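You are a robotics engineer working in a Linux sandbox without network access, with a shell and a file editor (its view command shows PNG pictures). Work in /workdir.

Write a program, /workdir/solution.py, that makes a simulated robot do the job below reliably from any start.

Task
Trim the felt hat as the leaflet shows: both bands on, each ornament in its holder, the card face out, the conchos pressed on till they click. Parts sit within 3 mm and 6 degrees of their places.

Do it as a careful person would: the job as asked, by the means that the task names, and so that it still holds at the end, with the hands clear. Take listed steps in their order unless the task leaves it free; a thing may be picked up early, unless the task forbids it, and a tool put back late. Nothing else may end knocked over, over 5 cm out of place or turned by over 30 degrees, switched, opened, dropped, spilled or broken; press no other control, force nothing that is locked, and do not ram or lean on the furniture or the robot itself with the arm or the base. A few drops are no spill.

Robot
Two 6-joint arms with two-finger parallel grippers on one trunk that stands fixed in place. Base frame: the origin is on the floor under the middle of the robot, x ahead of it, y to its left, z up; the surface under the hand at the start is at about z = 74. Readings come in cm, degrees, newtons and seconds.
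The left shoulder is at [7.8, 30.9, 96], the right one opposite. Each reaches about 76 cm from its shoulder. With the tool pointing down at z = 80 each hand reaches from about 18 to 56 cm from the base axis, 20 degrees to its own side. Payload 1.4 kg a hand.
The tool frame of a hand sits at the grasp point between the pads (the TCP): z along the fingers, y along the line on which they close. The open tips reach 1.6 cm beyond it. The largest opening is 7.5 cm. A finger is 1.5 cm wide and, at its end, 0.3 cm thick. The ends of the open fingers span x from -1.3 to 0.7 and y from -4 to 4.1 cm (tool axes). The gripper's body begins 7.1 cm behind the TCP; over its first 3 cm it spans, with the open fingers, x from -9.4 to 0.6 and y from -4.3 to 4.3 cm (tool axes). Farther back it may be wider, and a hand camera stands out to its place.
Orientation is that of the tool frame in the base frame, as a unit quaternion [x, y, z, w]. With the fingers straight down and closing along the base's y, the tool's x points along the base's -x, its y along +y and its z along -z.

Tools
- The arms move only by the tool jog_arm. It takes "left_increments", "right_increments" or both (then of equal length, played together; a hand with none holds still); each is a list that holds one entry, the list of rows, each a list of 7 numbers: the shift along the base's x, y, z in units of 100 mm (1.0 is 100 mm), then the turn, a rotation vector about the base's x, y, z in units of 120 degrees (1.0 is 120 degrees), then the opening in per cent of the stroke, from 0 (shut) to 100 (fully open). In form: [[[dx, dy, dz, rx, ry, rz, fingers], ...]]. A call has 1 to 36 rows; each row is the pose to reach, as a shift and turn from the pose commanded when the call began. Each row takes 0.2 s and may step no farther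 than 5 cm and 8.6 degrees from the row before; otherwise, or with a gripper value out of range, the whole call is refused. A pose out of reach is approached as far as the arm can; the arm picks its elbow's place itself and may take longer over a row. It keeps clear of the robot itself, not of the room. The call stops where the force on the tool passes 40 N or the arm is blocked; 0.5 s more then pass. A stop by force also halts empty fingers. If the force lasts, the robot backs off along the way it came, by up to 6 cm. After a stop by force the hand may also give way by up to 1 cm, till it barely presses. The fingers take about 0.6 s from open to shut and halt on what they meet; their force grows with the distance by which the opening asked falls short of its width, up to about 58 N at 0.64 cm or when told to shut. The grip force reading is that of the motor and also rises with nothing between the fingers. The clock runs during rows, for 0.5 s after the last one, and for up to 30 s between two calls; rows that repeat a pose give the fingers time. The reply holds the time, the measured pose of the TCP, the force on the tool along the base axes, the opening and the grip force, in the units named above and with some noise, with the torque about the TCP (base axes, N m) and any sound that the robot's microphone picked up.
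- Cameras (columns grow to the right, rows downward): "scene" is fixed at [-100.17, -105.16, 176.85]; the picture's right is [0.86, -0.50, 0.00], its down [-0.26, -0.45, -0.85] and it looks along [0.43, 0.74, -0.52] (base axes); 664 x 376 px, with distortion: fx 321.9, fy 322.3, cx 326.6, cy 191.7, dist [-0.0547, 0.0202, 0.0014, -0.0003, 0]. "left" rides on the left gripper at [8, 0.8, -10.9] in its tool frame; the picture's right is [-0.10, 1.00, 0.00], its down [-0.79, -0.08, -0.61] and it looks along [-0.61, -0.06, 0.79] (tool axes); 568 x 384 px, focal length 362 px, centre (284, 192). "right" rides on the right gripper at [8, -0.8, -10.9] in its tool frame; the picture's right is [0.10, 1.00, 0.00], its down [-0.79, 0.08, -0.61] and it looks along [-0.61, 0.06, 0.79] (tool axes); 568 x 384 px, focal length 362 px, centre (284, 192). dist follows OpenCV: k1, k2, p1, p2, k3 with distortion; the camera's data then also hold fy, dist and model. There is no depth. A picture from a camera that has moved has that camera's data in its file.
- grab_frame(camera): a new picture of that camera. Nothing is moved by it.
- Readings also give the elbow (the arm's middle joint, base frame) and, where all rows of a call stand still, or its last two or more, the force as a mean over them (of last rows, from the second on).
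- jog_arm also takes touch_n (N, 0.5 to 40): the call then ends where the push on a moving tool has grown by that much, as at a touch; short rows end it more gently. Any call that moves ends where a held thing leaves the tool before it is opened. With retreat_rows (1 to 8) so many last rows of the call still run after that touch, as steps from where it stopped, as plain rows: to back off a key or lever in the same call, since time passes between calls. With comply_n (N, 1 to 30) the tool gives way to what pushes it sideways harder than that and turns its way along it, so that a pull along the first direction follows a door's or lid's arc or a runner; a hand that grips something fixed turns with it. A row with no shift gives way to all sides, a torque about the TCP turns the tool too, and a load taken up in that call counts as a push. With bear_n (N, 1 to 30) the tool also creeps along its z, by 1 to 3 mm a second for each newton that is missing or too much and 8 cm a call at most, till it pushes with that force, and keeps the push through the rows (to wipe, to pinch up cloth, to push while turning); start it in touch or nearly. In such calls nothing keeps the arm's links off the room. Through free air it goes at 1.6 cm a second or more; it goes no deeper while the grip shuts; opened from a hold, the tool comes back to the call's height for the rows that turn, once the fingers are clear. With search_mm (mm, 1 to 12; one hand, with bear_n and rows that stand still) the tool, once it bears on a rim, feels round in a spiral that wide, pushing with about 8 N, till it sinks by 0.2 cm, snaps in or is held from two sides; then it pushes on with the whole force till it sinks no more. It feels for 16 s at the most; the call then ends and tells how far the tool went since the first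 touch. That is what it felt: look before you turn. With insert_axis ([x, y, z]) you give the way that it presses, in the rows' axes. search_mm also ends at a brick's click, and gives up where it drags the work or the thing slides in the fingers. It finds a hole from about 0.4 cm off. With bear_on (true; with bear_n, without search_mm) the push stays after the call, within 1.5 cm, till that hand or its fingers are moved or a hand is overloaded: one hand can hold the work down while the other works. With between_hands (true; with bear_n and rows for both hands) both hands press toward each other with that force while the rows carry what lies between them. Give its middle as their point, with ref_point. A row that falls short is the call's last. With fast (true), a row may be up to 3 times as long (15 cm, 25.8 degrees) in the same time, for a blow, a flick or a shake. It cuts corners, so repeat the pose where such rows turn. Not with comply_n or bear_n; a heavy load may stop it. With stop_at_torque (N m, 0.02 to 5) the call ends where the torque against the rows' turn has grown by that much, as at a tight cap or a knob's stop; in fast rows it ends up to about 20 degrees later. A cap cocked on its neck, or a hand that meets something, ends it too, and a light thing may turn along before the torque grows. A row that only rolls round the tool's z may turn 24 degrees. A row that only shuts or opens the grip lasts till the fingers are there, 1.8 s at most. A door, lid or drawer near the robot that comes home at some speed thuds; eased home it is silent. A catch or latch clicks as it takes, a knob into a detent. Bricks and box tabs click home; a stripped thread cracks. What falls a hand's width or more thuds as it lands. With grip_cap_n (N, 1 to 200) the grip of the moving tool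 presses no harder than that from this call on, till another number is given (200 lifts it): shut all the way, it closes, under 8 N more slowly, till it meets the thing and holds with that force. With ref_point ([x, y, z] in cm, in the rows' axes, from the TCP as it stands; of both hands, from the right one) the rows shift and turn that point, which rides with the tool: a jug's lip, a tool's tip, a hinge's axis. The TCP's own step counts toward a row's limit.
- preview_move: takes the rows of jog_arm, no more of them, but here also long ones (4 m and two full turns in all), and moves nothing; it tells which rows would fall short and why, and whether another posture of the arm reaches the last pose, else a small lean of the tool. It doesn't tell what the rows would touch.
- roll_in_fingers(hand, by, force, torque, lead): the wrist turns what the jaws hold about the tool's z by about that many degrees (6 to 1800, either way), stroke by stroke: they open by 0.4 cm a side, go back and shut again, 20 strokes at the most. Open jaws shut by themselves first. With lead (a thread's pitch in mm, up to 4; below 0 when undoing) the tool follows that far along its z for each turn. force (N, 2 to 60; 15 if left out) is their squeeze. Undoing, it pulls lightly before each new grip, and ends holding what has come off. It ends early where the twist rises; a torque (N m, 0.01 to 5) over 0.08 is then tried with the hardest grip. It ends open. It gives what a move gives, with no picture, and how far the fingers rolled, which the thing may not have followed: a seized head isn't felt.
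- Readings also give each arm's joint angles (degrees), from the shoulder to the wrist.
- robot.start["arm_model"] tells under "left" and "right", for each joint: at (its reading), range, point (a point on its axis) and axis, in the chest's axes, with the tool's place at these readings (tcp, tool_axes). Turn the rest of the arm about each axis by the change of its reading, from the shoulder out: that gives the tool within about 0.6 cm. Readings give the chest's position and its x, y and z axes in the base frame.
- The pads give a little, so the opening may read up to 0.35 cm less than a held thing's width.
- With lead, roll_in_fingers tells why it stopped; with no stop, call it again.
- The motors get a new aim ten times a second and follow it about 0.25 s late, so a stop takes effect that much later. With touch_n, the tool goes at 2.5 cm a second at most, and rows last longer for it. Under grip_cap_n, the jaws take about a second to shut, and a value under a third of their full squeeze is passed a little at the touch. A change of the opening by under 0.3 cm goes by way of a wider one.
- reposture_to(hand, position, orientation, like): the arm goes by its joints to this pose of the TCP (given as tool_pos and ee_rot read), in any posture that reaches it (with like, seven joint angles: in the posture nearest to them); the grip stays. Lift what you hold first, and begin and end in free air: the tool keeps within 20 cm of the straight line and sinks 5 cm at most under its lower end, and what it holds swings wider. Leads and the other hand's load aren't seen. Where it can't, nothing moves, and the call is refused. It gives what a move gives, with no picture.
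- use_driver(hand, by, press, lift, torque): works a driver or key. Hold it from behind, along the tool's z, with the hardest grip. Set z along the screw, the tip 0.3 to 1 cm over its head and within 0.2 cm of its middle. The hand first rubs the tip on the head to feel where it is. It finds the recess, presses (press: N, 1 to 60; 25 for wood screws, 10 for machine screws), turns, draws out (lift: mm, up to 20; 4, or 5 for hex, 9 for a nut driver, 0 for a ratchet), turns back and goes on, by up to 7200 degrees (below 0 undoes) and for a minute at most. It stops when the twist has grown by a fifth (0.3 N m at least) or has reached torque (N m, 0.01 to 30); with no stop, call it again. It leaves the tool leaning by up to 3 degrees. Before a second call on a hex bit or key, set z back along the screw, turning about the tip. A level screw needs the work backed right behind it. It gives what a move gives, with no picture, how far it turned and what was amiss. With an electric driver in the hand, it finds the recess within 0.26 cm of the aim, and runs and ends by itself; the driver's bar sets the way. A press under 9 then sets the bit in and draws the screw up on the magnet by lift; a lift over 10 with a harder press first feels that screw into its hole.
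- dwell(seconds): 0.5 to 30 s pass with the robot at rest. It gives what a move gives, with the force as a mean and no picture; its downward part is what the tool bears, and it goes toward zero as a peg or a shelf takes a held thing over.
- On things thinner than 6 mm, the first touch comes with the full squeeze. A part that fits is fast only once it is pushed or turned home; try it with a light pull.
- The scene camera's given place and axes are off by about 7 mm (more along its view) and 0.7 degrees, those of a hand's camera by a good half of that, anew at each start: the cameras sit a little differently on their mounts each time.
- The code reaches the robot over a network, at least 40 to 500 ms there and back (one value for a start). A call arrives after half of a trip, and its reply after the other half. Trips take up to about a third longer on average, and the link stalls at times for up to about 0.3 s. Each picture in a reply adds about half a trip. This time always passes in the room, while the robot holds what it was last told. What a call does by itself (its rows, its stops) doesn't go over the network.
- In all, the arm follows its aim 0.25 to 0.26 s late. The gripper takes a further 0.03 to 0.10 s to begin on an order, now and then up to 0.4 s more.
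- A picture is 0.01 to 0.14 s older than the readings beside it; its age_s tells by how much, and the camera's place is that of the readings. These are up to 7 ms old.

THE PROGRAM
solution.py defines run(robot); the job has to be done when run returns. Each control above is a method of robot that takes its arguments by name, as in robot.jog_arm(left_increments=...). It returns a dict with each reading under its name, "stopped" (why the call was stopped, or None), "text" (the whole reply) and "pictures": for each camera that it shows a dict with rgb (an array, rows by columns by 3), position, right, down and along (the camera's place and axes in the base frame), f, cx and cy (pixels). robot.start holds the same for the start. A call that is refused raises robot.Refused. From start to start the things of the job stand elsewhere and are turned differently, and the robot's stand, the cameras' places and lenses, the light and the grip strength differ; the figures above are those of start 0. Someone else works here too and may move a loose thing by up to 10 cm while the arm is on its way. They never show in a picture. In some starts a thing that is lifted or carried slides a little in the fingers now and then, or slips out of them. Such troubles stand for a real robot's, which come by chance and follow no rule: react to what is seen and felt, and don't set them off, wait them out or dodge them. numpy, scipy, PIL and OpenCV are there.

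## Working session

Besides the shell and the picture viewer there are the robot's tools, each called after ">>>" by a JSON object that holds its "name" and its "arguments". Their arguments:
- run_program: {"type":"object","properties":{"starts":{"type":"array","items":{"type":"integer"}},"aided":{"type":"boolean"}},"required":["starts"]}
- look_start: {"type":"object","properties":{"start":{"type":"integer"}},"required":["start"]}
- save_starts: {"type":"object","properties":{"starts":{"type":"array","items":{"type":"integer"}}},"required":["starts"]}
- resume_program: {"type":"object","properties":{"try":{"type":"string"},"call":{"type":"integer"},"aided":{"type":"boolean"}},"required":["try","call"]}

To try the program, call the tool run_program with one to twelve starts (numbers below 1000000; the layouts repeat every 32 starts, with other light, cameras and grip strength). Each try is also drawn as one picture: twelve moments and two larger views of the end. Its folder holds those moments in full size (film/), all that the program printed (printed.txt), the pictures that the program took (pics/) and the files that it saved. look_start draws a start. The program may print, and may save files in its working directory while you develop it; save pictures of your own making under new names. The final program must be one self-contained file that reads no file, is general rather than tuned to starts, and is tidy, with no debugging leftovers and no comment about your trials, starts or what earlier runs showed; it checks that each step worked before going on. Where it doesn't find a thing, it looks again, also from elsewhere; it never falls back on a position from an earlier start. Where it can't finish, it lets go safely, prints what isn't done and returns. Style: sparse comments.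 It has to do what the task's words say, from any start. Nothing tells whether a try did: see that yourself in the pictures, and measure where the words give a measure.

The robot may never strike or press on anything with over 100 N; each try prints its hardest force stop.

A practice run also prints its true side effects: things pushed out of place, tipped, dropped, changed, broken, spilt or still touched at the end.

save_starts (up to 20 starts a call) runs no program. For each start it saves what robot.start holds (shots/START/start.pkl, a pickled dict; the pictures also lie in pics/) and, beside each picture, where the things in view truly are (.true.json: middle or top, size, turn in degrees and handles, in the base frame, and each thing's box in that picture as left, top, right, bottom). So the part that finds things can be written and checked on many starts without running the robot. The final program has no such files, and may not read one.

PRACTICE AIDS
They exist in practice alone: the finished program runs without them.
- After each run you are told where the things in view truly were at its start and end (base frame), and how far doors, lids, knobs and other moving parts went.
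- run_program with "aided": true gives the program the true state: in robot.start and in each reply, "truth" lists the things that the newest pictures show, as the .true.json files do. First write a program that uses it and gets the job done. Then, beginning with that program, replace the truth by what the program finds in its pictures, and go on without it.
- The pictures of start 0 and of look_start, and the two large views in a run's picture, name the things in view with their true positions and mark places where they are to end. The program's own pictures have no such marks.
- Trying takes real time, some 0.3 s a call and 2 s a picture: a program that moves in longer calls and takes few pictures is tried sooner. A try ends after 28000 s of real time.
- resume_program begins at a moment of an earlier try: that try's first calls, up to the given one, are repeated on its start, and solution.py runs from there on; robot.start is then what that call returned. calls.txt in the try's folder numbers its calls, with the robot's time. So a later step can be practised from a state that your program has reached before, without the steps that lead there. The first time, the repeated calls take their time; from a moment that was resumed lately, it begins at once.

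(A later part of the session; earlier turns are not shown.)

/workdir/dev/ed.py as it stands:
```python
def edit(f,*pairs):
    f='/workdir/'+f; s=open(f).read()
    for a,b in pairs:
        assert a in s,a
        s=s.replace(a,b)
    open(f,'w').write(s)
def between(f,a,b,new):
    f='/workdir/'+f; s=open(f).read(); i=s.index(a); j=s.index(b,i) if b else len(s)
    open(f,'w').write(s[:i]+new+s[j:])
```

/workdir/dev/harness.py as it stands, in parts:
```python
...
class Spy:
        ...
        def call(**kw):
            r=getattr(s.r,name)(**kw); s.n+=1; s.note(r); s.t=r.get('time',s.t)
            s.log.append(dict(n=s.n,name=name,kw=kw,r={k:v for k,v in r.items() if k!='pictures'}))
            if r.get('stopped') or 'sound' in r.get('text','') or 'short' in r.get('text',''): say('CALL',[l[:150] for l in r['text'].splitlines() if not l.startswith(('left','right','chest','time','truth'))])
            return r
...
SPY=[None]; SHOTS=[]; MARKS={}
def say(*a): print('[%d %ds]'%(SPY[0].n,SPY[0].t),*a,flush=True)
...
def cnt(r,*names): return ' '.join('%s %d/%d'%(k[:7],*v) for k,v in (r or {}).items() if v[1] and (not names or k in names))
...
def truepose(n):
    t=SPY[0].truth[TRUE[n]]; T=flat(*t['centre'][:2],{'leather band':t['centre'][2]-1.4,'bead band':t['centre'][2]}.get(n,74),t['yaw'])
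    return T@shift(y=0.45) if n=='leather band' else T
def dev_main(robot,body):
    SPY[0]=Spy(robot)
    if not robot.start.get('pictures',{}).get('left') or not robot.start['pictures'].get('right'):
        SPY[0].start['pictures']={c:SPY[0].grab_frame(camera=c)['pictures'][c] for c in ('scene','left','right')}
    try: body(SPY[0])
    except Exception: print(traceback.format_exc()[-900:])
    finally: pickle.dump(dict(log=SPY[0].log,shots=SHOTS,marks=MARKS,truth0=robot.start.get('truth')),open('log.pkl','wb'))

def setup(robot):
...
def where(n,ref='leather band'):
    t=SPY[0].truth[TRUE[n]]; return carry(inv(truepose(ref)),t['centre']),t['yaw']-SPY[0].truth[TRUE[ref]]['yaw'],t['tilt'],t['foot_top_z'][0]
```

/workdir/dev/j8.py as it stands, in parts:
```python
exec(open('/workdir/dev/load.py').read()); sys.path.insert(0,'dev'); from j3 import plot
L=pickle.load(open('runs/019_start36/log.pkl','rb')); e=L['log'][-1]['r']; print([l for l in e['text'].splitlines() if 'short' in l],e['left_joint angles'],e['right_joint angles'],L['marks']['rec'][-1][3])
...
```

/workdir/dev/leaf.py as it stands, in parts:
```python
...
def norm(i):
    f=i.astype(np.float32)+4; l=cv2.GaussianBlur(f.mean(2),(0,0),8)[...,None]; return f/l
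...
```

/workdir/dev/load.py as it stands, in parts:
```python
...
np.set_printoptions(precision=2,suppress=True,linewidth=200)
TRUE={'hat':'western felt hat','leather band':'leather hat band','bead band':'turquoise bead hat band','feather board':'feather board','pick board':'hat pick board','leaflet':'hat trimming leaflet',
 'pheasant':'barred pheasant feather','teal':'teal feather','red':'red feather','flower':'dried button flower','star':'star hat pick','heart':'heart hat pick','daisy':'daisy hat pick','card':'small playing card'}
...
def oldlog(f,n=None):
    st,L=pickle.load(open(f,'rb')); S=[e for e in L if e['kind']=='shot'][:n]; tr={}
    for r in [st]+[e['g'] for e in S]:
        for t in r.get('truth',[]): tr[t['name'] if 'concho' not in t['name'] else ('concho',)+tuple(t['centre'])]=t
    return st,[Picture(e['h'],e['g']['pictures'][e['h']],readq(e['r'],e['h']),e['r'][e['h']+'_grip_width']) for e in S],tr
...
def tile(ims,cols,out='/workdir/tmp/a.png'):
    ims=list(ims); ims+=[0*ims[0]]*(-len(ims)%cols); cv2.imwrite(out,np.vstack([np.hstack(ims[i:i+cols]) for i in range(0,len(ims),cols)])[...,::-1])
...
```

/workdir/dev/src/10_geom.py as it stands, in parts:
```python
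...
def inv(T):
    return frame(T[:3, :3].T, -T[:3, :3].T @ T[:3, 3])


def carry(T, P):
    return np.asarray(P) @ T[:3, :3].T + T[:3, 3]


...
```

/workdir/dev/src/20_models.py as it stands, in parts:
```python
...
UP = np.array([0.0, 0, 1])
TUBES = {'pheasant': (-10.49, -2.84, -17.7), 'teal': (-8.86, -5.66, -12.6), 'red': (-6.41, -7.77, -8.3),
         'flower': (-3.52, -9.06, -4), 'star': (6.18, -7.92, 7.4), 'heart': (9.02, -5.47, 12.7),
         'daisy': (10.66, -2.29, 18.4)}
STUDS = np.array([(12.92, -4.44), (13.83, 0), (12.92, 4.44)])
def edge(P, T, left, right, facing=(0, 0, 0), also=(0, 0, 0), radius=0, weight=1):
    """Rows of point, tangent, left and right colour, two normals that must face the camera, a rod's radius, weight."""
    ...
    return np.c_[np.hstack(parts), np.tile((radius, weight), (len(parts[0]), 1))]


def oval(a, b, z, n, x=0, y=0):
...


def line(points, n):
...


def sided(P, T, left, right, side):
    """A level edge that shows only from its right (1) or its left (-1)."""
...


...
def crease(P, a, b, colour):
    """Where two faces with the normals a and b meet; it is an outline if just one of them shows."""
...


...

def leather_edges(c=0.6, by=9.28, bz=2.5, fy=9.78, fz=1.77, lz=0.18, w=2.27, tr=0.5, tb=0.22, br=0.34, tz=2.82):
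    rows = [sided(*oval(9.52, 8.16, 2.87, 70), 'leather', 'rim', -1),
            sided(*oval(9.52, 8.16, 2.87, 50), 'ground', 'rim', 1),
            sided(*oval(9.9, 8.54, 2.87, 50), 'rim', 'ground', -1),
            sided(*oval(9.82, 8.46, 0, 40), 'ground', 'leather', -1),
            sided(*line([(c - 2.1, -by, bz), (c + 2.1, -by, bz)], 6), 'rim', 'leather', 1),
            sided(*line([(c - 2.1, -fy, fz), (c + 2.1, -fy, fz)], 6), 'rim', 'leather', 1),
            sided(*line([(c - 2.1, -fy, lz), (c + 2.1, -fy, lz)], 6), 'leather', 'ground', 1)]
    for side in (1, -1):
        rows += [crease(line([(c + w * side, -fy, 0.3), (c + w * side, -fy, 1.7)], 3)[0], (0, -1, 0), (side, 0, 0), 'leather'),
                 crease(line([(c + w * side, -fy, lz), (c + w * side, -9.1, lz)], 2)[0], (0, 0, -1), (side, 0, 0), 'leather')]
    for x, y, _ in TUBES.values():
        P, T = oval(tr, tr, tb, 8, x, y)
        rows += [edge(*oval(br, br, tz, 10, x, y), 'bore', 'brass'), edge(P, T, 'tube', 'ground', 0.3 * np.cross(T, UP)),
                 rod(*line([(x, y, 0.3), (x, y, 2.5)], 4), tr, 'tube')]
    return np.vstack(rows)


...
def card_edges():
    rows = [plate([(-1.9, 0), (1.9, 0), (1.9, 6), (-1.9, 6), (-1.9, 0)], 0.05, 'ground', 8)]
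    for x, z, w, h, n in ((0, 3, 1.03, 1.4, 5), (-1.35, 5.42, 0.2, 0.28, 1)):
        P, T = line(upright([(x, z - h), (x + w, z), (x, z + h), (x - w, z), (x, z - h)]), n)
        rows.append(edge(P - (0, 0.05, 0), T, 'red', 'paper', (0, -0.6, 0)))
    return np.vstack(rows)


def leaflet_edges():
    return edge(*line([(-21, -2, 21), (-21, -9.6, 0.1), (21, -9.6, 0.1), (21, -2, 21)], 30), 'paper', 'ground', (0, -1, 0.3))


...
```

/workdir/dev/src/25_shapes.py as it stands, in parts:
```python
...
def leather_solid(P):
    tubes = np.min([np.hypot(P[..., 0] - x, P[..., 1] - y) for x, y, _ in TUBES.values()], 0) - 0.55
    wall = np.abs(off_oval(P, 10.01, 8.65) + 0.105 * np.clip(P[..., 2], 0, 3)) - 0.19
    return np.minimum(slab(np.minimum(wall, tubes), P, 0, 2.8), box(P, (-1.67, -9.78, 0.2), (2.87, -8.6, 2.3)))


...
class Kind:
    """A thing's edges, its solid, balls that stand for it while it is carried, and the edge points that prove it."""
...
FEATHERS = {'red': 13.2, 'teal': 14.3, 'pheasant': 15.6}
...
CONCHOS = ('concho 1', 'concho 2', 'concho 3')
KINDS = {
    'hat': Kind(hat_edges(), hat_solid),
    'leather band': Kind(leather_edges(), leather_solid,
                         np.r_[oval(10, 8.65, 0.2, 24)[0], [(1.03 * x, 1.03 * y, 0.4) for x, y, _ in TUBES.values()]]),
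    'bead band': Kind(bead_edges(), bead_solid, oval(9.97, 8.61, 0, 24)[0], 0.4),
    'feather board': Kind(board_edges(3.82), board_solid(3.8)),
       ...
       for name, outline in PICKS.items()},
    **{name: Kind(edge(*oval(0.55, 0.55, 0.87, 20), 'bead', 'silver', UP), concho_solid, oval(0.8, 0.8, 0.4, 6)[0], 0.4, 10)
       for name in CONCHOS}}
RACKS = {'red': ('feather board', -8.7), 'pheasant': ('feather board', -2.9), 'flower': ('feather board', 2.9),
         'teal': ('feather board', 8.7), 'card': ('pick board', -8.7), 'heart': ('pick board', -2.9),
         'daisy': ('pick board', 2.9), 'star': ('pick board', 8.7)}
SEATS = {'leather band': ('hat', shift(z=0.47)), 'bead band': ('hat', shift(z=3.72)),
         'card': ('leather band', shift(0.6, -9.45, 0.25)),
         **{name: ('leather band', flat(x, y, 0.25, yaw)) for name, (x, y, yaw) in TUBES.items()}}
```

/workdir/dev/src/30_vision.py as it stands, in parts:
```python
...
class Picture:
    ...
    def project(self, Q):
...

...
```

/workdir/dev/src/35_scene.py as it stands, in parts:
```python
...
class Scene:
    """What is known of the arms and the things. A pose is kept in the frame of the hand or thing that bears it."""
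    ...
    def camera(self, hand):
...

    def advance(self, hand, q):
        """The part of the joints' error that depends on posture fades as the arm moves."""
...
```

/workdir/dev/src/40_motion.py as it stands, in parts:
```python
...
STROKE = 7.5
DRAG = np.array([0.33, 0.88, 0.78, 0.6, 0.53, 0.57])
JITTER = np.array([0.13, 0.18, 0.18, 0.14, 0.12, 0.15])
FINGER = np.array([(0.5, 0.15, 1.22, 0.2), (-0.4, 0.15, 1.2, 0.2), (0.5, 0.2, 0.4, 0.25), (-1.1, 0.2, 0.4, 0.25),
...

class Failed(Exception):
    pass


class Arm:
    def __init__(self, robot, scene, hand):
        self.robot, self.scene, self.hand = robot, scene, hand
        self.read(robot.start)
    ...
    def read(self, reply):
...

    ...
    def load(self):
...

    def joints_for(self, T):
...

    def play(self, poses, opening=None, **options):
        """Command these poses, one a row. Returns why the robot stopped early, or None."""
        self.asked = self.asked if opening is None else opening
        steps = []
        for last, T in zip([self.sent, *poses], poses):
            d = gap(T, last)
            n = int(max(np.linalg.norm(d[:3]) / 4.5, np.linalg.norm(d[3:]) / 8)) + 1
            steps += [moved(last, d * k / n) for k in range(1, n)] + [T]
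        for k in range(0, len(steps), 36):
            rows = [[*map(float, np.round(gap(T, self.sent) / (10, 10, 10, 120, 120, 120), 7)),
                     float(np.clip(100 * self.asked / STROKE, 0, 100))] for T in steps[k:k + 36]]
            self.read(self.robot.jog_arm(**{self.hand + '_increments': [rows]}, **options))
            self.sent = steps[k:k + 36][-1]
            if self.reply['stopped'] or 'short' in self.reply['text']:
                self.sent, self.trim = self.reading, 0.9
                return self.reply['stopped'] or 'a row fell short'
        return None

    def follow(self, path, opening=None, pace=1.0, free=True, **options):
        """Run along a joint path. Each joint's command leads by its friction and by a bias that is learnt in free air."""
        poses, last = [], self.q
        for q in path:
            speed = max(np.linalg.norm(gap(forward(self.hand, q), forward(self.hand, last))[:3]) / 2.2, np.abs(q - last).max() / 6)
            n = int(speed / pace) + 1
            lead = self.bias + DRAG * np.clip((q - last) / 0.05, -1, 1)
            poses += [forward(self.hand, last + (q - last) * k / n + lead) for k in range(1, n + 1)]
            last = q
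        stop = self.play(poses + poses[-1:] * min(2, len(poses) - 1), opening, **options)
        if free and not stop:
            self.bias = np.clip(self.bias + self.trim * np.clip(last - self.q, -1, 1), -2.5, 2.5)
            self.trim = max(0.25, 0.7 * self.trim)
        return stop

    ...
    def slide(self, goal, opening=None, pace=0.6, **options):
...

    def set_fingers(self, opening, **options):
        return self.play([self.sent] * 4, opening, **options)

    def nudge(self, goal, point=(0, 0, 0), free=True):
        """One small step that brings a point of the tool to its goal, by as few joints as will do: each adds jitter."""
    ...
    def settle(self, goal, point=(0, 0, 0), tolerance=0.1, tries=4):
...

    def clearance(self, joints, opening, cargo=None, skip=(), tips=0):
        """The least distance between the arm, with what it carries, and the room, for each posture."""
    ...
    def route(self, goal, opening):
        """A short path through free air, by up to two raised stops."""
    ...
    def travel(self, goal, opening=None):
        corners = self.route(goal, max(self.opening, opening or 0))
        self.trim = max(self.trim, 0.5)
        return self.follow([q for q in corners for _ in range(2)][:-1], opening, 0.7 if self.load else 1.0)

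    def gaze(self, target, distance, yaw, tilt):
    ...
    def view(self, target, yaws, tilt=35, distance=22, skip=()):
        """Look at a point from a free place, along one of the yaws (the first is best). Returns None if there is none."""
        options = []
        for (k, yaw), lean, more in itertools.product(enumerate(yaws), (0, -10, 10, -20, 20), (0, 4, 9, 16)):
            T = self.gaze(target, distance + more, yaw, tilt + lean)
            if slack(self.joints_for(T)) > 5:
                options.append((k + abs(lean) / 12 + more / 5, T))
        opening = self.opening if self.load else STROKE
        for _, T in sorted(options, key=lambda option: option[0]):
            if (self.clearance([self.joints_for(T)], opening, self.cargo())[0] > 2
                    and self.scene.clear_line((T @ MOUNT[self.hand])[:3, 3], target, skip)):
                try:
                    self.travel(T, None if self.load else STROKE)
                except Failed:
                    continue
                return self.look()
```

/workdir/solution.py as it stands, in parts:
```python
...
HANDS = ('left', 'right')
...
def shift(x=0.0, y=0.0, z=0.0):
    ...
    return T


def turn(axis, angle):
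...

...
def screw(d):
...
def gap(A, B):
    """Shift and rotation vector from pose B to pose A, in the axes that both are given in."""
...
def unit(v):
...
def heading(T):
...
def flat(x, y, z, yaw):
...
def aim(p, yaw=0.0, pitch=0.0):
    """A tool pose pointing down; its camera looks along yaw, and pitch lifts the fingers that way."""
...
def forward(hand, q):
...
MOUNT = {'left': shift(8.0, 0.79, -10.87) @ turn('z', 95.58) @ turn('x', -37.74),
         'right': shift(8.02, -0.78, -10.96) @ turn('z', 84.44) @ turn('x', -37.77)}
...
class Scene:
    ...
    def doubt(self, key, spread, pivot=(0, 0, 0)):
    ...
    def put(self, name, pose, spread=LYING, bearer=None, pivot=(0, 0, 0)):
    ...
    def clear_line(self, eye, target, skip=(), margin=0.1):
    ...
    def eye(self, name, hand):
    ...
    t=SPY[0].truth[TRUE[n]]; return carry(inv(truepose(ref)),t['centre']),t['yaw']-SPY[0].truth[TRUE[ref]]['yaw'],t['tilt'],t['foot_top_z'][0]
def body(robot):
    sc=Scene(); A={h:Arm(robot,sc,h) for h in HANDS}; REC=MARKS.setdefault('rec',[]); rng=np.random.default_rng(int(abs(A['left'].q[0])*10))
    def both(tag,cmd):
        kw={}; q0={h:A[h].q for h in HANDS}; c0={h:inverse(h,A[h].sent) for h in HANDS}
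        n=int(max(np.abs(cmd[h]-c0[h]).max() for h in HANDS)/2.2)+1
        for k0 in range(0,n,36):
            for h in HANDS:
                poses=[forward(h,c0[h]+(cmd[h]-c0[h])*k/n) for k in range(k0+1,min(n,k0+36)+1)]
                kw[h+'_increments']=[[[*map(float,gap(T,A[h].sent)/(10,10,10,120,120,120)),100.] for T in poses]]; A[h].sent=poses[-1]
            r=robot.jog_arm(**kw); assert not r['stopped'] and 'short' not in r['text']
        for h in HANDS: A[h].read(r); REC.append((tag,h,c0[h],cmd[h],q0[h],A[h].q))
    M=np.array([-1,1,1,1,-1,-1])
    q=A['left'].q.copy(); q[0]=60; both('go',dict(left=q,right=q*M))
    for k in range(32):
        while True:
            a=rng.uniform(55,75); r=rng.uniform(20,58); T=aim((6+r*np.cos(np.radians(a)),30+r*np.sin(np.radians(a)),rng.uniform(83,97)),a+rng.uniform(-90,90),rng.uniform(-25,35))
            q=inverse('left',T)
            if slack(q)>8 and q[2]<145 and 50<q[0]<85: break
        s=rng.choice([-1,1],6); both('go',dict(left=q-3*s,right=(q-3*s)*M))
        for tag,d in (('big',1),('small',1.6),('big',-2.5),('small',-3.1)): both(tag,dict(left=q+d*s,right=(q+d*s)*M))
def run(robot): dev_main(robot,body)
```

View /workdir/tmp/a.png

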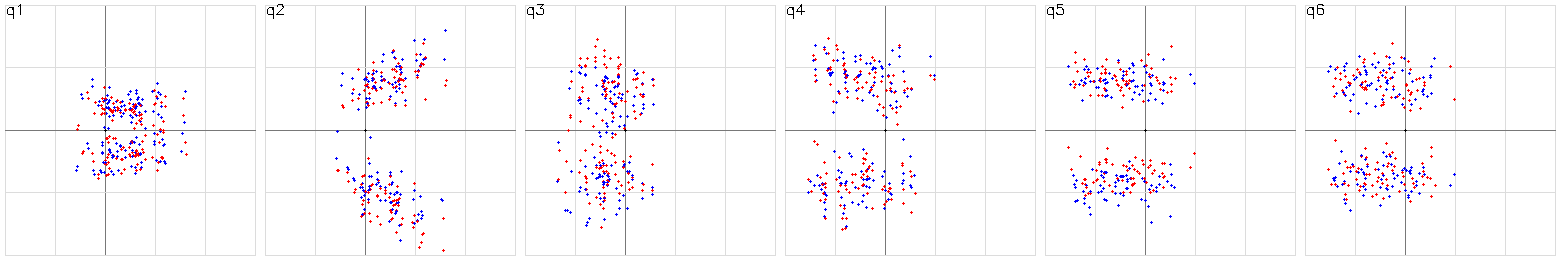

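```bash
cd /workdir && export OMP_NUM_THREADS=1
cat > dev/c1.py <<'EOF'
exec(open('/workdir/dev/load.py').read())
out=[]
for st in (0,1,2,3,4,37,6,7,8,9,10,11):
    s0,P,tr=oldlog(f'runs/008_start{st}/log.pkl'); C=[t for k,t in tr.items() if k[0]=='concho']
    print(st,[(t['centre'],t['tilt']) for t in C], tr[TRUE['hat']]['centre'][:2], tr[TRUE['feather board']]['centre'][:2])
    sc=Scene()
    for t in C[:3]:
        best=None
        for p in P:
            sc.advance(p.hand,p.q); Q=carry(inv(sc.camera(p.hand)),t['centre']); u=p.project(Q)
            if 40<u[0]<528 and 40<u[1]<250 and Q[2]>0 and (best is None or Q[2]<best[0]): best=(Q[2],p,u)
        if best:
            I=cv2.resize(cv2.getRectSubPix(np.clip(best[1].rgb,0,255).astype(np.uint8),(100,100),tuple(map(float,best[2]))),None,fx=2,fy=2,interpolation=cv2.INTER_CUBIC); cv2.putText(I,'%d %.0f'%(st,best[0]),(3,14),0,.5,(0,255,0),2); out.append(I)
tile(out[:32],8)
EOF
python dev/c1.py
```

```text
0 [([26.5, 27.3, 74.5], 0), ([64.9, 10.6, 74.5], 0), ([60.1, 9.8, 74.5], 0)] [38.7, -17.4] [37.5, 13.0]
1 [([58.6, 21.1, 74.9], 23), ([75.4, 17.1, 74.5], 0), ([70.9, 23.3, 74.5], 0)] [48.3, -8.0] [42.8, 24.5]
2 [([41.4, 43.2, 74.5], 0), ([46.2, 26.2, 75.3], 0), ([50.6, 43.9, 74.5], 0)] [42.5, -9.0] [37.5, 21.8]
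3 [([53.3, 19.1, 74.5], 0), ([49.7, 8.8, 74.5], 0), ([27.8, 17.4, 75.3], 0)] [36.2, -14.2] [31.0, 17.5]
4 [([38.8, 49.4, 74.5], 0), ([56.7, 26.9, 74.5], 0), ([62.4, 26.9, 74.5], 0)] [38.7, -4.6] [32.5, 28.0]
37 [([56.8, 31.0, 74.5], 0), ([28.3, 25.7, 75.3], 0), ([57.2, 18.8, 74.5], 0)] [37.8, -7.5] [31.5, 25.6]
6 [([61.4, 24.3, 74.5], 0), ([40.2, 6.7, 75.3], 0), ([64.2, 14.5, 74.5], 0)] [37.5, -14.0] [31.8, 17.3]
7 [([35.9, 44.2, 74.5], 0), ([25.9, 39.5, 74.5], 0), ([48.2, 34.2, 75.0], 28)] [38.0, -7.4] [32.5, 23.0]
8 [([55.2, 28.0, 74.5], 0), ([43.1, 47.4, 74.5], 0), ([22.6, -1.2, 74.5], 0)] [42.5, -4.0] [36.6, 28.7]
9 [([44.7, 41.7, 74.5], 0), ([53.8, 26.6, 74.5], 0), ([17.6, -8.2, 74.5], 0)] [39.3, -9.6] [32.5, 21.3]
10 [([30.4, 42.7, 74.5], 0), ([50.9, 22.1, 74.5], 0), ([19.8, -1.8, 74.5], 0)] [37.5, -9.0] [30.4, 22.0]
11 [([29.3, 32.7, 75.3], 0), ([42.7, 44.4, 74.5], 0), ([49.2, 40.5, 74.5], 0)] [34.9, -4.8] [32.5, 28.0]
```

View /workdir/tmp/a.png

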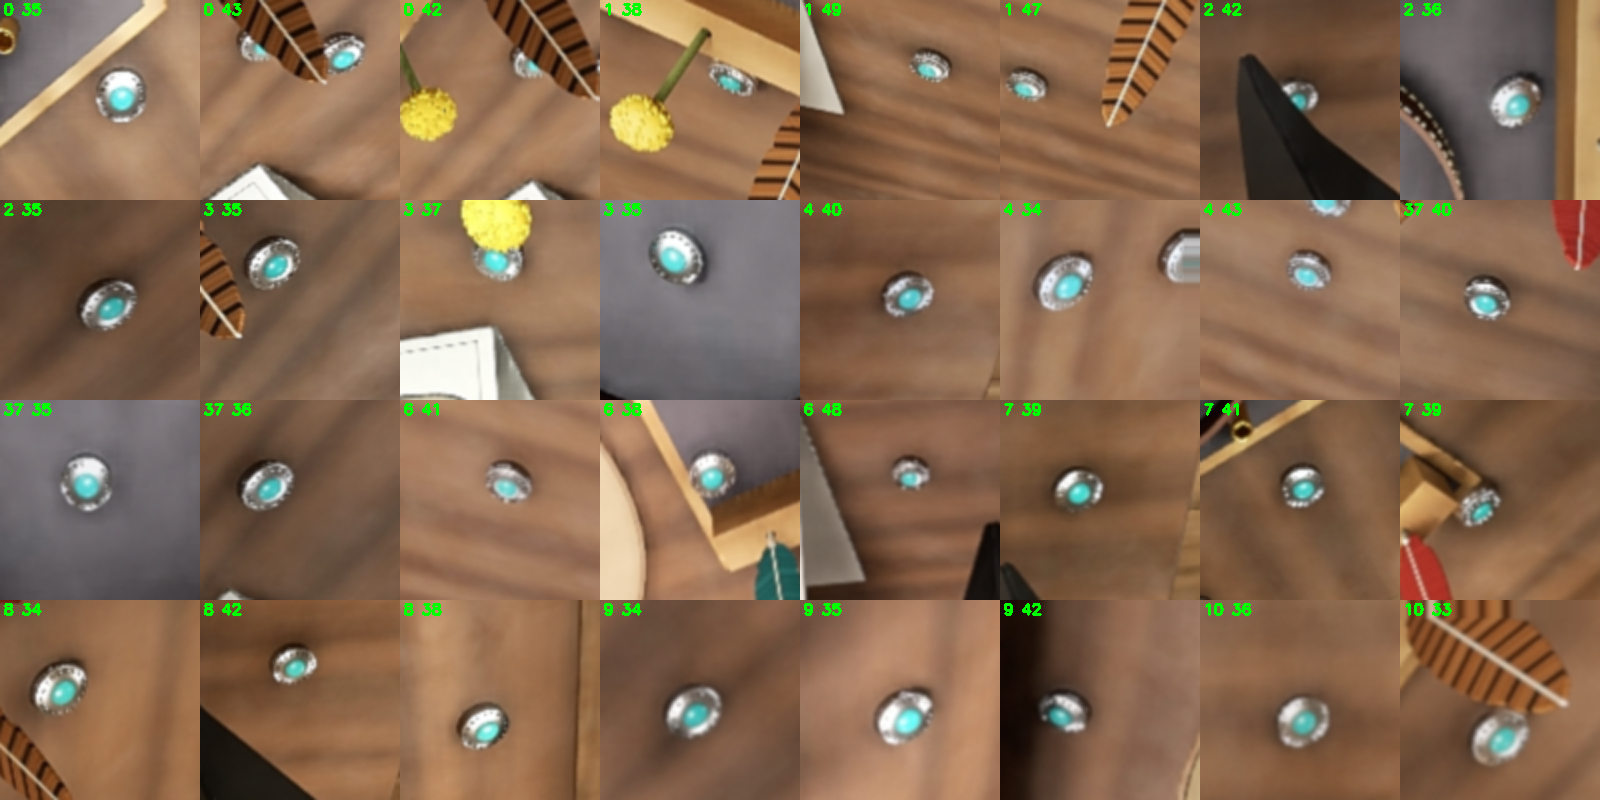

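```bash
cd /workdir && export OMP_NUM_THREADS=1 && python - <<'EOF'
exec(open('dev/ed.py').read())
f='dev/src/40_motion.py'
edit(f,("DRAG = np.array([0.33, 0.88, 0.78, 0.6, 0.53, 0.57])\n",""),
 ("class Failed(Exception):\n    pass\n","""class Failed(Exception):
    pass


def friction(q):
    return np.array([0.35, 0.82 + 0.85 * np.sin(np.radians(q[1])), 0.76, 0.66, 0.58, 0.6])
"""),("self.bias + DRAG * np.clip","self.bias + friction(q) * np.clip"),
 ("""            rows = [[*map(float, np.round(gap(T, self.sent) / (10, 10, 10, 120, 120, 120), 7)),
                     float(np.clip(100 * self.asked / STROKE, 0, 100))] for T in steps[k:k + 36]]
            self.read(self.robot.jog_arm(**{self.hand + '_increments': [rows]}, **options))
""","""            self.read(self.robot.jog_arm(**self.rows(steps[k:k + 36]), **options))
"""),
 ("    def play(self, poses","""    def rows(self, poses):
        fingers = float(np.clip(100 * self.asked / STROKE, 0, 100))
        return {self.hand + '_increments': [[[*np.round(gap(T, self.sent) / (10, 10, 10, 120, 120, 120), 7).tolist(), fingers] for T in poses]]}

    def allows(self, T):
        \"\"\"Whether the robot agrees that the tool gets there; only a folded arm can meet the robot's body.\"\"\"
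        q = self.joints_for(T)
        return q[2] < 125 or 'short by' not in self.robot.preview_move(**self.rows([forward(self.hand, q + (0, -2, 3, 0, 0, 0))]))['text']

    def play(self, poses"""),
 ("""        corners = self.route(goal, max(self.opening, opening or 0))
        self.trim = max(self.trim, 0.5)
        return self.follow([q for q in corners for _ in range(2)][:-1], opening, 0.7 if self.load else 1.0)
""","""        \"\"\"Go to a pose through free air. Fingers that are to open wider do so on arrival.\"\"\"
        wider = opening is not None and opening > self.asked + 0.2
        corners = self.route(goal, self.opening)
        self.trim = max(self.trim, 0.5)
        stop = self.follow([q for q in corners for _ in range(2)][:-1], None if wider else opening, 0.7 if self.load else 1.0)
        if stop and np.abs(self.q - corners[-1]).max() > 3:
            raise Failed(f'the {self.hand} arm stopped on its way: {stop}')
        if wider:
            self.set_fingers(opening)
"""),
 ("        return self.play([self.sent] * 4, opening, **options)","        return self.play([self.sent] * 2, opening, **options)"),
 ("and self.scene.clear_line((T @ MOUNT[self.hand])[:3, 3], target, skip)):","and self.scene.clear_line((T @ MOUNT[self.hand])[:3, 3], target, skip) and self.allows(T)):"))
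between('dev/src/20_models.py','def leather_edges','    for x, y, _ in TUBES','''def leather_edges(c=0.6, by=9.28, bz=2.45, fy=9.78, fz=1.62, lz=0.18, w=2.27, tr=0.5, tb=0.22, br=0.34, tz=2.82):
    rows = [sided(*oval(9.52, 8.16, 2.87, 70), 'leather', 'rim', -1),
            sided(*oval(9.52, 8.16, 2.87, 50), 'ground', 'rim', 1),
            sided(*oval(9.9, 8.54, 2.87, 50), 'rim', 'ground', -1),
            sided(*oval(9.82, 8.46, 0, 40), 'ground', 'leather', -1),
            sided(*line([(c - w, -8.75, bz), (c - w, -by, bz)], 2), 'rim', 'leather', 1),
            sided(*line([(c + w, -by, bz), (c + w, -8.75, bz)], 2), 'rim', 'leather', 1),
            sided(*line([(c - 2.1, -by, bz), (c + 2.1, -by, bz)], 6), 'rim', 'leather', 1),
            sided(*line([(c - 2.1, -fy, fz), (c + 2.1, -fy, fz)], 6), 'rim', 'leather', 1),
            sided(*line([(c - 2.1, -fy, lz), (c + 2.1, -fy, lz)], 6), 'leather', 'ground', 1)]
    for side in (1, -1):
        rows += [crease(line([(c + w * side, -fy, 0.3), (c + w * side, -fy, 1.5)], 3)[0], (0, -1, 0), (side, 0, 0), 'leather'),
                 crease(line([(c + w * side, -fy, lz), (c + w * side, -9.1, lz)], 3)[0], (0, 0, -1), (side, 0, 0), 'leather')]
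''')
edit('dev/src/20_models.py',("    for x, z, w, h, n in ((0, 3,","    rows += [crease([(1.9 * side, 0, 0)] * 3, (0, 0, -1), (side, 0, 0), 'paper') for side in (1, -1)]\n    for x, z, w, h, n in ((0, 3,"),
 ("def leaflet_edges():","""def concho_edges(r=1.2, h=0.6, s=0.55, z=0.85):
    return np.r_[edge(*oval(s, s, z, 20), 'bead', 'silver', UP), sided(*oval(r, r, h, 24), 'ground', 'ground', -1),
                 sided(*oval(r, r, 0, 24), 'ground', 'ground', 1)]


def leaflet_edges():"""))
edit('dev/src/25_shapes.py',("Kind(edge(*oval(0.55, 0.55, 0.87, 20), 'bead', 'silver', UP), concho_solid,","Kind(concho_edges(), concho_solid,"))
open('dev/src/50_job.py','w').write('''

# ---------------------------------------------------------------- the job

REST = {'left': aim((24, 44, 101)), 'right': aim((24, -44, 101))}
PECKS = ((0, 0), (0, 0), (0.15, 0), (-0.15, 0), (0, 0.12), (0, -0.12), (0.3, 0), (-0.3, 0), (0, 0), (0.15, 0), (-0.15, 0))


class Job:
    def __init__(self, robot):
        self.robot, self.scene = robot, Scene()
        self.arms = {hand: Arm(robot, self.scene, hand) for hand in HANDS}

    def use(self, hand):
        """An arm to work with; the other one goes out of its way."""
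        for other, arm in self.arms.items():
            if other != hand and np.linalg.norm(gap(arm.tool, REST[other])[:3]) > 6:
                arm.travel(REST[other])
        return self.arms[hand]

    def best(self, arm, options, opening, skip=(), tips=0):
        """The cheapest of the options (cost, tool poses, result) whose poses are within reach and free."""
        ranked = []
        for cost, poses, result in options:
            joints = [arm.joints_for(T) for T in poses]
            spare = min(map(slack, joints))
            if spare > 2:
                room = arm.clearance(joints, opening, None, skip, tips).min()
                if room > -0.15:
                    ranked.append((cost + max(0, 12 - spare) / 6 + 6 * max(0, 0.6 - room), poses, result))
        for _, poses, result in sorted(ranked, key=lambda option: option[0]):
            if all(map(arm.allows, poses)):
                return result
        raise Failed(f'the {arm.hand} hand finds no room')

    def take(self, arm, name, grasp, above, opening, width):
        """Come down on a thing, by sight, and shut the fingers on it."""
        scene = self.scene

        def place(height):
            return scene[name] @ shift(z=height) @ grasp

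        arm.travel(place(above + 2), opening)
        seen = arm.look()
        if not (seen[name][0] or seen.get(scene.bearer[name], (0,))[0]):
            raise Failed(f'the {name} is not where it was')
        arm.slide(place(above))
        arm.settle(place(above), tolerance=0.2, tries=2)
        arm.look()
        arm.slide(place(0.25))
        arm.settle(place(0), tries=2)
        arm.look()
        arm.settle(place(0), tries=3)
        arm.set_fingers(0, grip_cap_n=40)
        arm.set_fingers(0)
        if abs(arm.opening - width) > 0.1 + 0.15 * width:
            raise Failed(f'the fingers missed the {name}')
        return gap(inv(arm.tool) @ place(0), np.eye(4))

    def ornament_grasps(self, name):
        kind = KINDS[name]
        if name == 'flower':
            return [(abs(pitch) / 40, aim((0, 0, 10.5), yaw, pitch)) for yaw in range(0, 181, 30) for pitch in range(-20, 41, 10)]
        height = kind.length - (1.5 if name in FEATHERS else 0.8)
        return [(abs(pitch) / 40, aim((0, 0, height), yaw, pitch)) for yaw in (0, 180) for pitch in range(-30, 41, 10)]

    def seat(self, name):
        bearer, pose = SEATS[name]
        return self.scene[bearer] @ pose

    def fit_ornament(self, name):
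        scene, kind = self.scene, KINDS[name]
        arm = self.use('left' if RACKS[name][0] == 'feather board' else 'right')
        ahead = heading(scene[name]) + 90
        arm.view(carry(scene[name], (0, 0, 0.65 * kind.length)), (ahead, ahead - 25, ahead + 25), 58, 23, [name])
        seat, width, options = self.seat(name), 2 * kind.depth, []
        for cost, grasp in self.ornament_grasps(name):
            poses = [T @ shift(z=height) @ grasp for T in (scene[name], seat) for height in (0, 2.5, 4.2)]
            hidden = not scene.clear_line((poses[4] @ MOUNT[arm.hand])[:3, 3], carry(seat, (0, 0, 2.6)), [name, 'leather band'])
            options.append((cost + 3 * hidden, poses, grasp))
        grasp = self.best(arm, options, width + 0.7, [name])
        above = kind.length - grasp[2, 3] + 1.8
        off = self.take(arm, name, grasp, above, width + 2.2, width)
        spread = (0.1, 0.1, 0.1, 2, 2, 2) if name == 'flower' else (0.12, 0.04, 0.1, 1, 2, 1)
        scene.put(name, screw(off * (1, 0, 1, 0, 1, 0)) @ inv(grasp), spread, arm.hand, grasp[:3, 3])
        arm.slide(shift(*4.2 * scene[name][:3, 2]) @ arm.tool, pace=0.4)
        arm.look()
        self.thread(arm, name)
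        arm.set_fingers(width + 0.8)
        scene.put(name, SEATS[name][1], (0.08, 0.08, 0.1, 3, 3, 4), 'leather band')
        arm.slide(shift(z=above + 1.2) @ arm.tool, pace=0.4)

    def thread(self, arm, name):
        """Lead the held ornament along the line of sight into its holder. If it lands on the rim, lift it and try again."""
        scene, mouth = self.scene, 1.35 if name == 'card' else 2.57

        def height():
            return (inv(self.seat(name)) @ scene[name])[2, 3] - mouth

        def goal(z, peck=(0, 0)):
            T = self.seat(name) @ shift(y=-0.2 * (name == 'card' and z > 0.35), z=mouth) @ inv(scene.value[name])
            sight = (T @ MOUNT[arm.hand])[:3, 3] - (T @ scene.value[name])[:3, 3]
            along = unit(sight * (1, 1, 0))
            aside = peck[0] * along + peck[1] * np.cross(along, UP) + sight * (1, 1, 0) / sight[2] * min(z, 1) * (z > -0.3)
            return shift(*aside + z * UP) @ T, scene.value[name][:3, 3]

        def look():
            scene.doubt(name, (0.02, 0.01, 0.02, 0.1, 0.2, 0.1), inv(scene.value[name])[:3, 3])
            scene.doubt('hat', (0.02, 0.02, 0, 0, 0, 0.05))
            scene.doubt('leather band', (0.01, 0.01, 0, 0, 0, 0.1))
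            seen = arm.look()
            trace('thread', name, seen, gap(inv(self.seat(name) @ shift(z=mouth)) @ scene[name], np.eye(4)))

        arm.travel(goal(2.6)[0])
        look()
        arm.settle(*goal(1.3), 0.15, 3)
        look()
        for peck in PECKS:
            arm.settle(*goal(0.5, peck), 0.12, 3)
            look()
            arm.settle(*goal(0.3, peck), 0.07, 3)
            arm.nudge(*goal(-0.2, peck), free=False)
            for push in (0.5, 0.6):
                if height() > -0.45:
                    arm.nudge(*goal(min(height(), 0) - push, np.multiply(peck, 0.5)), free=False)
            trace('peck', name, peck, gap(inv(self.seat(name) @ shift(z=mouth)) @ scene[name], np.eye(4)))
            if height() < -0.4:
                break
            arm.nudge(*goal(0.5, peck), free=False)
        else:
            raise Failed(f'the {name} does not go into its holder')
        for _ in range(6):
            if height() > 0.4 - mouth:
                arm.nudge(*goal(max(height() - 0.7, 0.1 - mouth)), free=False)
        if height() > 0.8 - mouth:
            raise Failed(f'the {name} sticks in its holder')
''')
open('dev/harness.py','a').write('''
def trace(tag,*a):
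    name=a[0] if a and isinstance(a[0],str) else None
    say(tag,*[cnt(x,name,'leather band','hat') if isinstance(x,dict) else x for x in a],*(where(name) if name in RACKS and TRUE[name] in SPY[0].truth else ()))
def setup_job(robot):
    job=Job(robot); job.scene,job.arms=setup(robot); return job
''')
open('dev/e10.py','w').write('''
def body(robot):
    job=setup_job(robot); sc=job.scene; R=job.use('right')
    r=robot.preview_move(**R.rows([aim((24,-25,84),0,40)])); say({k:v for k,v in r.items()})
    r=robot.preview_move(**R.rows([aim((34,-25,90),0,0)])); say({k:v for k,v in r.items()})
    job.fit_ornament('card'); R.view(carry(sc['card'],(0,0,3)),(35,55,15),50,25,['card']); trace('check','card',gap(inv(SEATS['card'][1])@sc.value['card'],np.eye(4)))
    L=job.use('left'); studs=[1,0,2]
    for k,(x,y) in enumerate(((35.9,44.2),(25.9,39.5))):
        n=CONCHOS[k]; L=job.use('left'); sc.put(n,shift(x,y,74),(.3,.3,.02,.1,.1,.01))
        for yaw in (40,-20): trace('see',n,L.view(sc[n][:3,3],(yaw,),30,17,[n]),sc[n][:3,3])
        G=aim((0,0,1.62),0); off=job.take(L,n,G,2.2,4.5,2.35); say('grip',L.opening,off,L.reply['left_wrist_force'])
        sc.put(n,screw(off*(1,0,1,0,1,0))@inv(G),(.1,.05,.1,1,2,.01),'left'); L.slide(shift(z=3)@L.tool); trace('lift',n,L.look(),sc.value[n][:3,3])
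        spot=shift(25,16,74.86); L.travel(spot@shift(z=2.5)@turn('z',-30)@inv(sc.value[n])); L.look(); L.slide(spot@shift(z=.1)@turn('z',-30)@inv(sc.value[n])); L.set_fingers(4)
        sc.put(n,shift(*sc[n][:2,3],74.86),(.3,.3,.02,.1,.1,.01)); L.slide(shift(z=4)@L.tool); trace('put',n,L.look(),sc[n][:3,3])
        R=job.use('right'); trace('see',n,R.view(sc[n][:3,3],(65,45),35,18,[n]),sc[n][:3,3])
        G=aim((0,0,1.62),65); off=job.take(R,n,G,2.2,4.5,2.35); say('grip',R.opening,off,R.reply['right_wrist_force'])
        sc.put(n,screw(off*(1,0,1,0,1,0))@inv(G),(.1,.05,.1,1,2,.01),'right'); R.slide(shift(z=3)@R.tool); trace('lift',n,R.look(),sc.value[n][:3,3])
        seat=lambda z,yaw: sc['hat']@flat(*STUDS[studs[k]],.5+z,yaw-65)@inv(sc.value[n])
        yaw=job.best(R,[(abs(y-90)/90,[seat(z,y) for z in (0,3)],y) for y in range(0,360,10)],3.2,[n],.5); say('yaw',yaw)
        tip=sc.value[n][:3,3]; R.travel(seat(3.5,yaw))
        tc=lambda: min([carry(inv(truepose('hat')),t['centre']).round(2).tolist()+[t['tilt']] for t in robot.log[-1]['r'].get('truth',[]) if 'concho' in t['name']]+[[9,9,9]],key=lambda p:np.hypot(*(p[:2]-STUDS[studs[k]])))
        for z in (2.5,1.5,1):
            R.settle(seat(z,yaw),tip,.08,3); trace('hover',n,R.look(),carry(inv(sc['hat']),sc[n][:3,3]),tc())
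        for z in (.6,.3,0,-.3,-.6,-1,-1.5,-2,-2.6):
            R.nudge(seat(z,yaw),tip,False); say(z,carry(inv(sc['hat']),sc[n][:3,3]),R.reply['right_wrist_force'],tc(),[k for k in R.reply if 'sound' in k])
            if 'click' in R.reply['text']: say('CLICK'); break
        R.look(); R.nudge(R.tool,tip,False); R.set_fingers(3.4); sc.put(n,shift(*STUDS[studs[k]],.5),(.1,.1,.2,2,2,.01),'hat'); R.slide(shift(z=4)@R.tool); trace('done',n,R.look(),sc.value[n][:3,3],tc())
        R.view(sc[n][:3,3],(60,30),60,15,[n])
def run(robot): dev_main(robot,body)
''')
EOF
cat dev/src/[0-9]*.py dev/harness.py dev/e10.py > solution.py
```

```text
(no output)
```

>>> {"name": "resume_program", "arguments": {"try": "011_start7", "call": 108, "aided": true}}

```text
start 7: the program ran to its end; ended at 294 s after 169 calls; force stops 0; side effects: trim card is still touched; picture: runs/020_start7/film.png
truly, at the start (base frame, cm): western felt hat middle [38.0, -7.4, 79.6], turned -90.0 degrees; leather hat band middle [28.8, 22.6, 76.2], turned -90.0 degrees; turquoise bead hat band middle [28.7, -40.0, 76.0], turned -94.0 degrees; barred pheasant feather middle [44.1, 25.8, 82.6], turned -90.0 degrees; teal feather middle [44.4, 14.2, 82.0], turned -90.0 degrees; red feather middle [44.2, 31.6, 81.4], turned -90.0 degrees; dried button flower middle [44.2, 20.0, 80.3], turned -90.0 degrees; star hat pick middle [44.4, -49.6, 78.7], turned -94.0 degrees; heart hat pick middle [45.3, -38.1, 78.5], turned -94.0 degrees; daisy hat pick middle [44.8, -43.8, 78.6], turned -94.0 degrees; small playing card middle [45.4, -32.4, 77.8], turned -94.0 degrees; silver concho middle [35.9, 44.2, 74.5], turned 46.0 degrees; silver concho middle [25.9, 39.5, 74.5], turned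 126.0 degrees; hat pick board middle [33.2, -40.3, 75.5], turned -94.0 degrees; feather board middle [32.5, 23.0, 75.9], turned -90.0 degrees
truly, at the end (base frame, cm): western felt hat middle [38.1, -7.7, 79.6], turned -90.0 degrees; leather hat band middle [37.6, -7.7, 75.9], turned -94.0 degrees; turquoise bead hat band middle [38.3, -7.6, 77.7], turned -93.0 degrees; barred pheasant feather middle [44.1, 25.8, 82.6], turned -90.0 degrees; teal feather middle [44.4, 14.2, 82.0], turned -90.0 degrees; red feather middle [44.2, 31.6, 81.4], turned -90.0 degrees; dried button flower middle [44.2, 20.0, 80.3], turned -90.0 degrees; small playing card middle [29.1, -7.7, 79.9], turned -96.0 degrees; silver concho middle [35.9, 44.2, 74.5], turned 46.0 degrees; silver concho middle [48.2, 34.2, 75.0], turned 83.0 degrees; silver concho middle [25.9, 39.5, 74.5], turned 126.0 degrees; feather board middle [32.5, 23.0, 75.9], turned -90.0 degrees; hat pick board middle [33.2, -40.3, 75.5], turned -94.0 degrees; hat trimming leaflet middle [66.6, -11.2, 87.3], turned -86.0 degrees
42  0.73  0.49  1.43 -0.27] [ 0.29 -8.85  5.4 ] -2.0 1 76.9
[85 225s] thread card hat 24/29 leather 19/27 card 18/20 [-0.19  0.43  0.77  0.58  0.82  0.77] [ 0.59 -8.93  5.4 ] -1.0 2 76.9
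[91 231s] peck card (-0.15, 0) [-0.44  0.36  0.72  0.64  1.33 -0.43] [ 0.49 -8.94  5.4 ] -2.0 1 76.9
[96 234s] thread card hat 20/27 leather 20/27 card 18/20 [-0.24  0.44  0.79  0.92  0.97  0.22] [ 0.49 -8.94  5.4 ] -2.0 2 76.9
[102 239s] peck card (0, 0.12) [-0.56  0.41  0.75 -0.32  0.4   0.47] [ 0.29 -8.85  5.4 ] -2.0 1 76.9
[107 243s] thread card hat 24/28 leather 22/28 card 18/20 [0.09 0.15 0.73 0.56 0.22 0.13] [ 0.81 -9.11  5.4 ] -2.0 2 76.9
[113 248s] peck card (0, -0.12) [-0.28  0.29  0.71 -0.6   0.19 -0.03] [ 0.49 -8.94  5.4 ] -2.0 1 76.9
[118 251s] thread card hat 22/29 leather 19/28 card 18/20 [0.21 0.2  0.77 0.63 0.37 0.77] [ 0.91 -9.11  5.4 ] -1.0 2 76.9
[124 257s] peck card (0.3, 0) [-0.14  0.19  0.69 -0.62  0.54 -0.07] [ 0.7  -9.02  5.4 ] -2.0 1 76.9
[129 260s] thread card hat 23/28 leather 20/27 card 18/20 [-0.03  0.24  0.77  0.04 -0.21  0.37] [ 0.7  -9.02  5.4 ] -2.0 2 76.9
[135 266s] peck card (-0.3, 0) [-0.41  0.21  0.7  -0.6   0.27 -0.28] [ 0.49 -8.94  5.4 ] -2.0 1 76.9
[140 269s] thread card hat 22/29 leather 20/27 card 17/20 [-0.22  0.29  0.8  -0.23 -0.13  0.46] [ 0.49 -8.94  5.4 ] -2.0 1 76.9
[146 275s] peck card (0, 0) [-0.49  0.34  0.74  1.54  1.81 -0.08] [ 0.5  -9.04  5.4 ] -2.0 2 76.9
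[151 278s] thread card hat 20/29 leather 18/25 card 17/20 [-0.28  0.29  0.75  1.41  1.73  0.73] [ 0.5  -9.04  5.4 ] -1.0 2 76.9
[157 284s] peck card (0.15, 0) [-0.45  0.38  0.68  0.73  1.48 -0.2 ] [ 0.49 -8.94  5.4 ] -2.0 1 76.9
[162 287s] thread card hat 23/27 leather 20/27 card 17/20 [ 0.08  0.26  0.75  0.65  0.37 -0.09] [ 0.91 -9.11  5.4 ] -2.0 2 76.9
[168 293s] peck card (-0.15, 0) [-0.39  0.26  0.69 -0.87  1.23 -0.61] [ 0.69 -8.92  5.4 ] -3.0 1 76.9
Traceback (most recent call last):
  File "solution.py", line 1105, in dev_main
    try: body(SPY[0])
         ~~~~^^^^^^^^
  File "solution.py", line 1135, in body
    job.fit_ornament('card'); R.view(carry(sc['card'],(0,0,3)),(35,55,15),50,25,['card']); trace('check','card',gap(inv(SEATS['card'][1])@sc.value['card'],np.eye(4)))
    ~~~~~~~~~~~~~~~~^^^^^^^^
  File "solution.py", line 1019, in fit_ornament
    self.thread(arm, name)
    ~~~~~~~~~~~^^^^^^^^^^^
  File "solution.py", line 1062, in thread
    raise Failed(f'the {name} does not go into its holder')
<run_path>.Failed: the card does not go into its holder
```

```bash
cd /workdir && head -12 runs/020_start7/printed.txt | cut -c1-420
```

```text
[19 160s] CALL []
[19 160s] {'stopped': None, 'text': "right hand would fall short: row 1 (row 1: the arm would meet the robot's body; short by 6.4 cm and 19.0 degrees; no clear posture reaches the last pose from here; it does with the tool turned by [-8.0, 11.0, -7.0] degrees about the base axes)", 'right hand would fall short': "row 1 (row 1: the arm would meet the robot's body; short by 6.4 cm and 19.0 degrees; no clear posture rea
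[20 160s] {'stopped': None, 'text': 'every row is in reach', 'every row is in reach': '', 'truth': [{'name': 'western felt hat', 'centre': [38.1, -7.7, 79.6], 'size': [32.2, 29.4, 11.2], 'yaw': -90.0, 'tilt': 0, 'foot_top_z': [74.0, 85.2]}, {'name': 'leather hat band', 'centre': [37.6, -7.8, 75.9], 'size': [22.1, 18.6, 2.8], 'yaw': -94.0, 'tilt': 0, 'foot_top_z': [74.5, 77.3]}, {'name': 'turquoise bead hat band', 'ce
[44 193s] thread card hat 24/31 leather 30/39 card 12/20 [ 1.85 -0.    2.41  0.6  -1.05 -0.28] [ 2.43 -9.4   7.  ] -1.0 2 78.5
[48 196s] thread card hat 23/30 leather 29/34 card 15/20 [ 0.99  0.02  1.39 -0.1   0.28  0.49] [ 1.73 -9.35  6.  ] -1.0 1 77.5
[52 200s] thread card hat 22/30 leather 29/32 card 14/20 [ 0.55  0.01  0.78 -0.34  0.67  0.57] [ 1.32 -9.28  5.4 ] -1.0 1 76.9
[58 205s] peck card (0, 0) [-0.71  0.38  0.75 -0.44  1.24  0.22] [ 0.19 -8.86  5.4 ] -1.0 0 76.9
[63 208s] thread card hat 22/29 leather 22/28 card 16/20 [-0.17  0.27  0.78  1.17  1.16  0.68] [ 0.61 -9.13  5.4 ] -1.0 2 76.9
[69 214s] peck card (0, 0) [-0.47  0.42  0.69  0.11  0.75 -0.03] [ 0.39 -8.94  5.4 ] -2.0 1 76.9
[74 217s] thread card hat 24/29 leather 19/25 card 16/20 [-0.36  0.45  0.79  0.37  0.68  1.12] [ 0.39 -8.94  5.4 ] 0.0 1 76.9
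[80 222s] peck card (0.15, 0) [-0.59  0.42  0.73  0.49  1.43 -0.27] [ 0.29 -8.85  5.4 ] -2.0 1 76.9
[85 225s] thread card hat 24/29 leather 19/27 card 18/20 [-0.19  0.43  0.77  0.58  0.82  0.77] [ 0.59 -8.93  5.4 ] -1.0 2 76.9
```

```bash
cd /workdir && export OMP_NUM_THREADS=1 && python - <<'EOF'
exec(open('dev/ed.py').read())
f='dev/src/50_job.py'
between(f,"        def goal(z, peck","        def look():",'''        def goal(z, peck=(0, 0)):
            seat, held = self.seat(name) @ shift(z=mouth), scene.value[name]
            eye = (inv(held) @ MOUNT[arm.hand])[:3, 3]
            lean = eye * (1, name != 'card', 0) / eye[2]
            aside = peck[0] * unit(lean) + peck[1] * np.cross(unit(lean), UP) + lean * min(z, 1) * (z > -0.3)
            # The card first comes down in front of the pocket's high back.
            return seat @ shift(*aside + (0, -0.33 * (name == 'card' and z > 0.4), z)) @ inv(held), held[:3, 3]

''')
edit(f,("            arm.nudge(*goal(0.5, peck), free=False)\n","            arm.nudge(*goal(max(height(), 0) + 0.5, peck), free=False)\n"),
 ("""            for push in (0.5, 0.6):
                if height() > -0.45:""","""            for push in (0.5, 0.6):
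                if -0.45 < height() < 0.5:"""))
edit('dev/src/40_motion.py',("self.trim * np.clip(last - self.q, -1, 1), -2.5, 2.5)","self.trim * np.clip(last - self.q, -1.2 * self.trim, 1.2 * self.trim), -2, 2)"))
s=open('dev/e10.py').read().splitlines(True); open('dev/e10.py','w').write(''.join(l for l in s if 'preview' not in l))
EOF
cat dev/src/[0-9]*.py dev/harness.py dev/e10.py > solution.py
```

```text
(no output)
```

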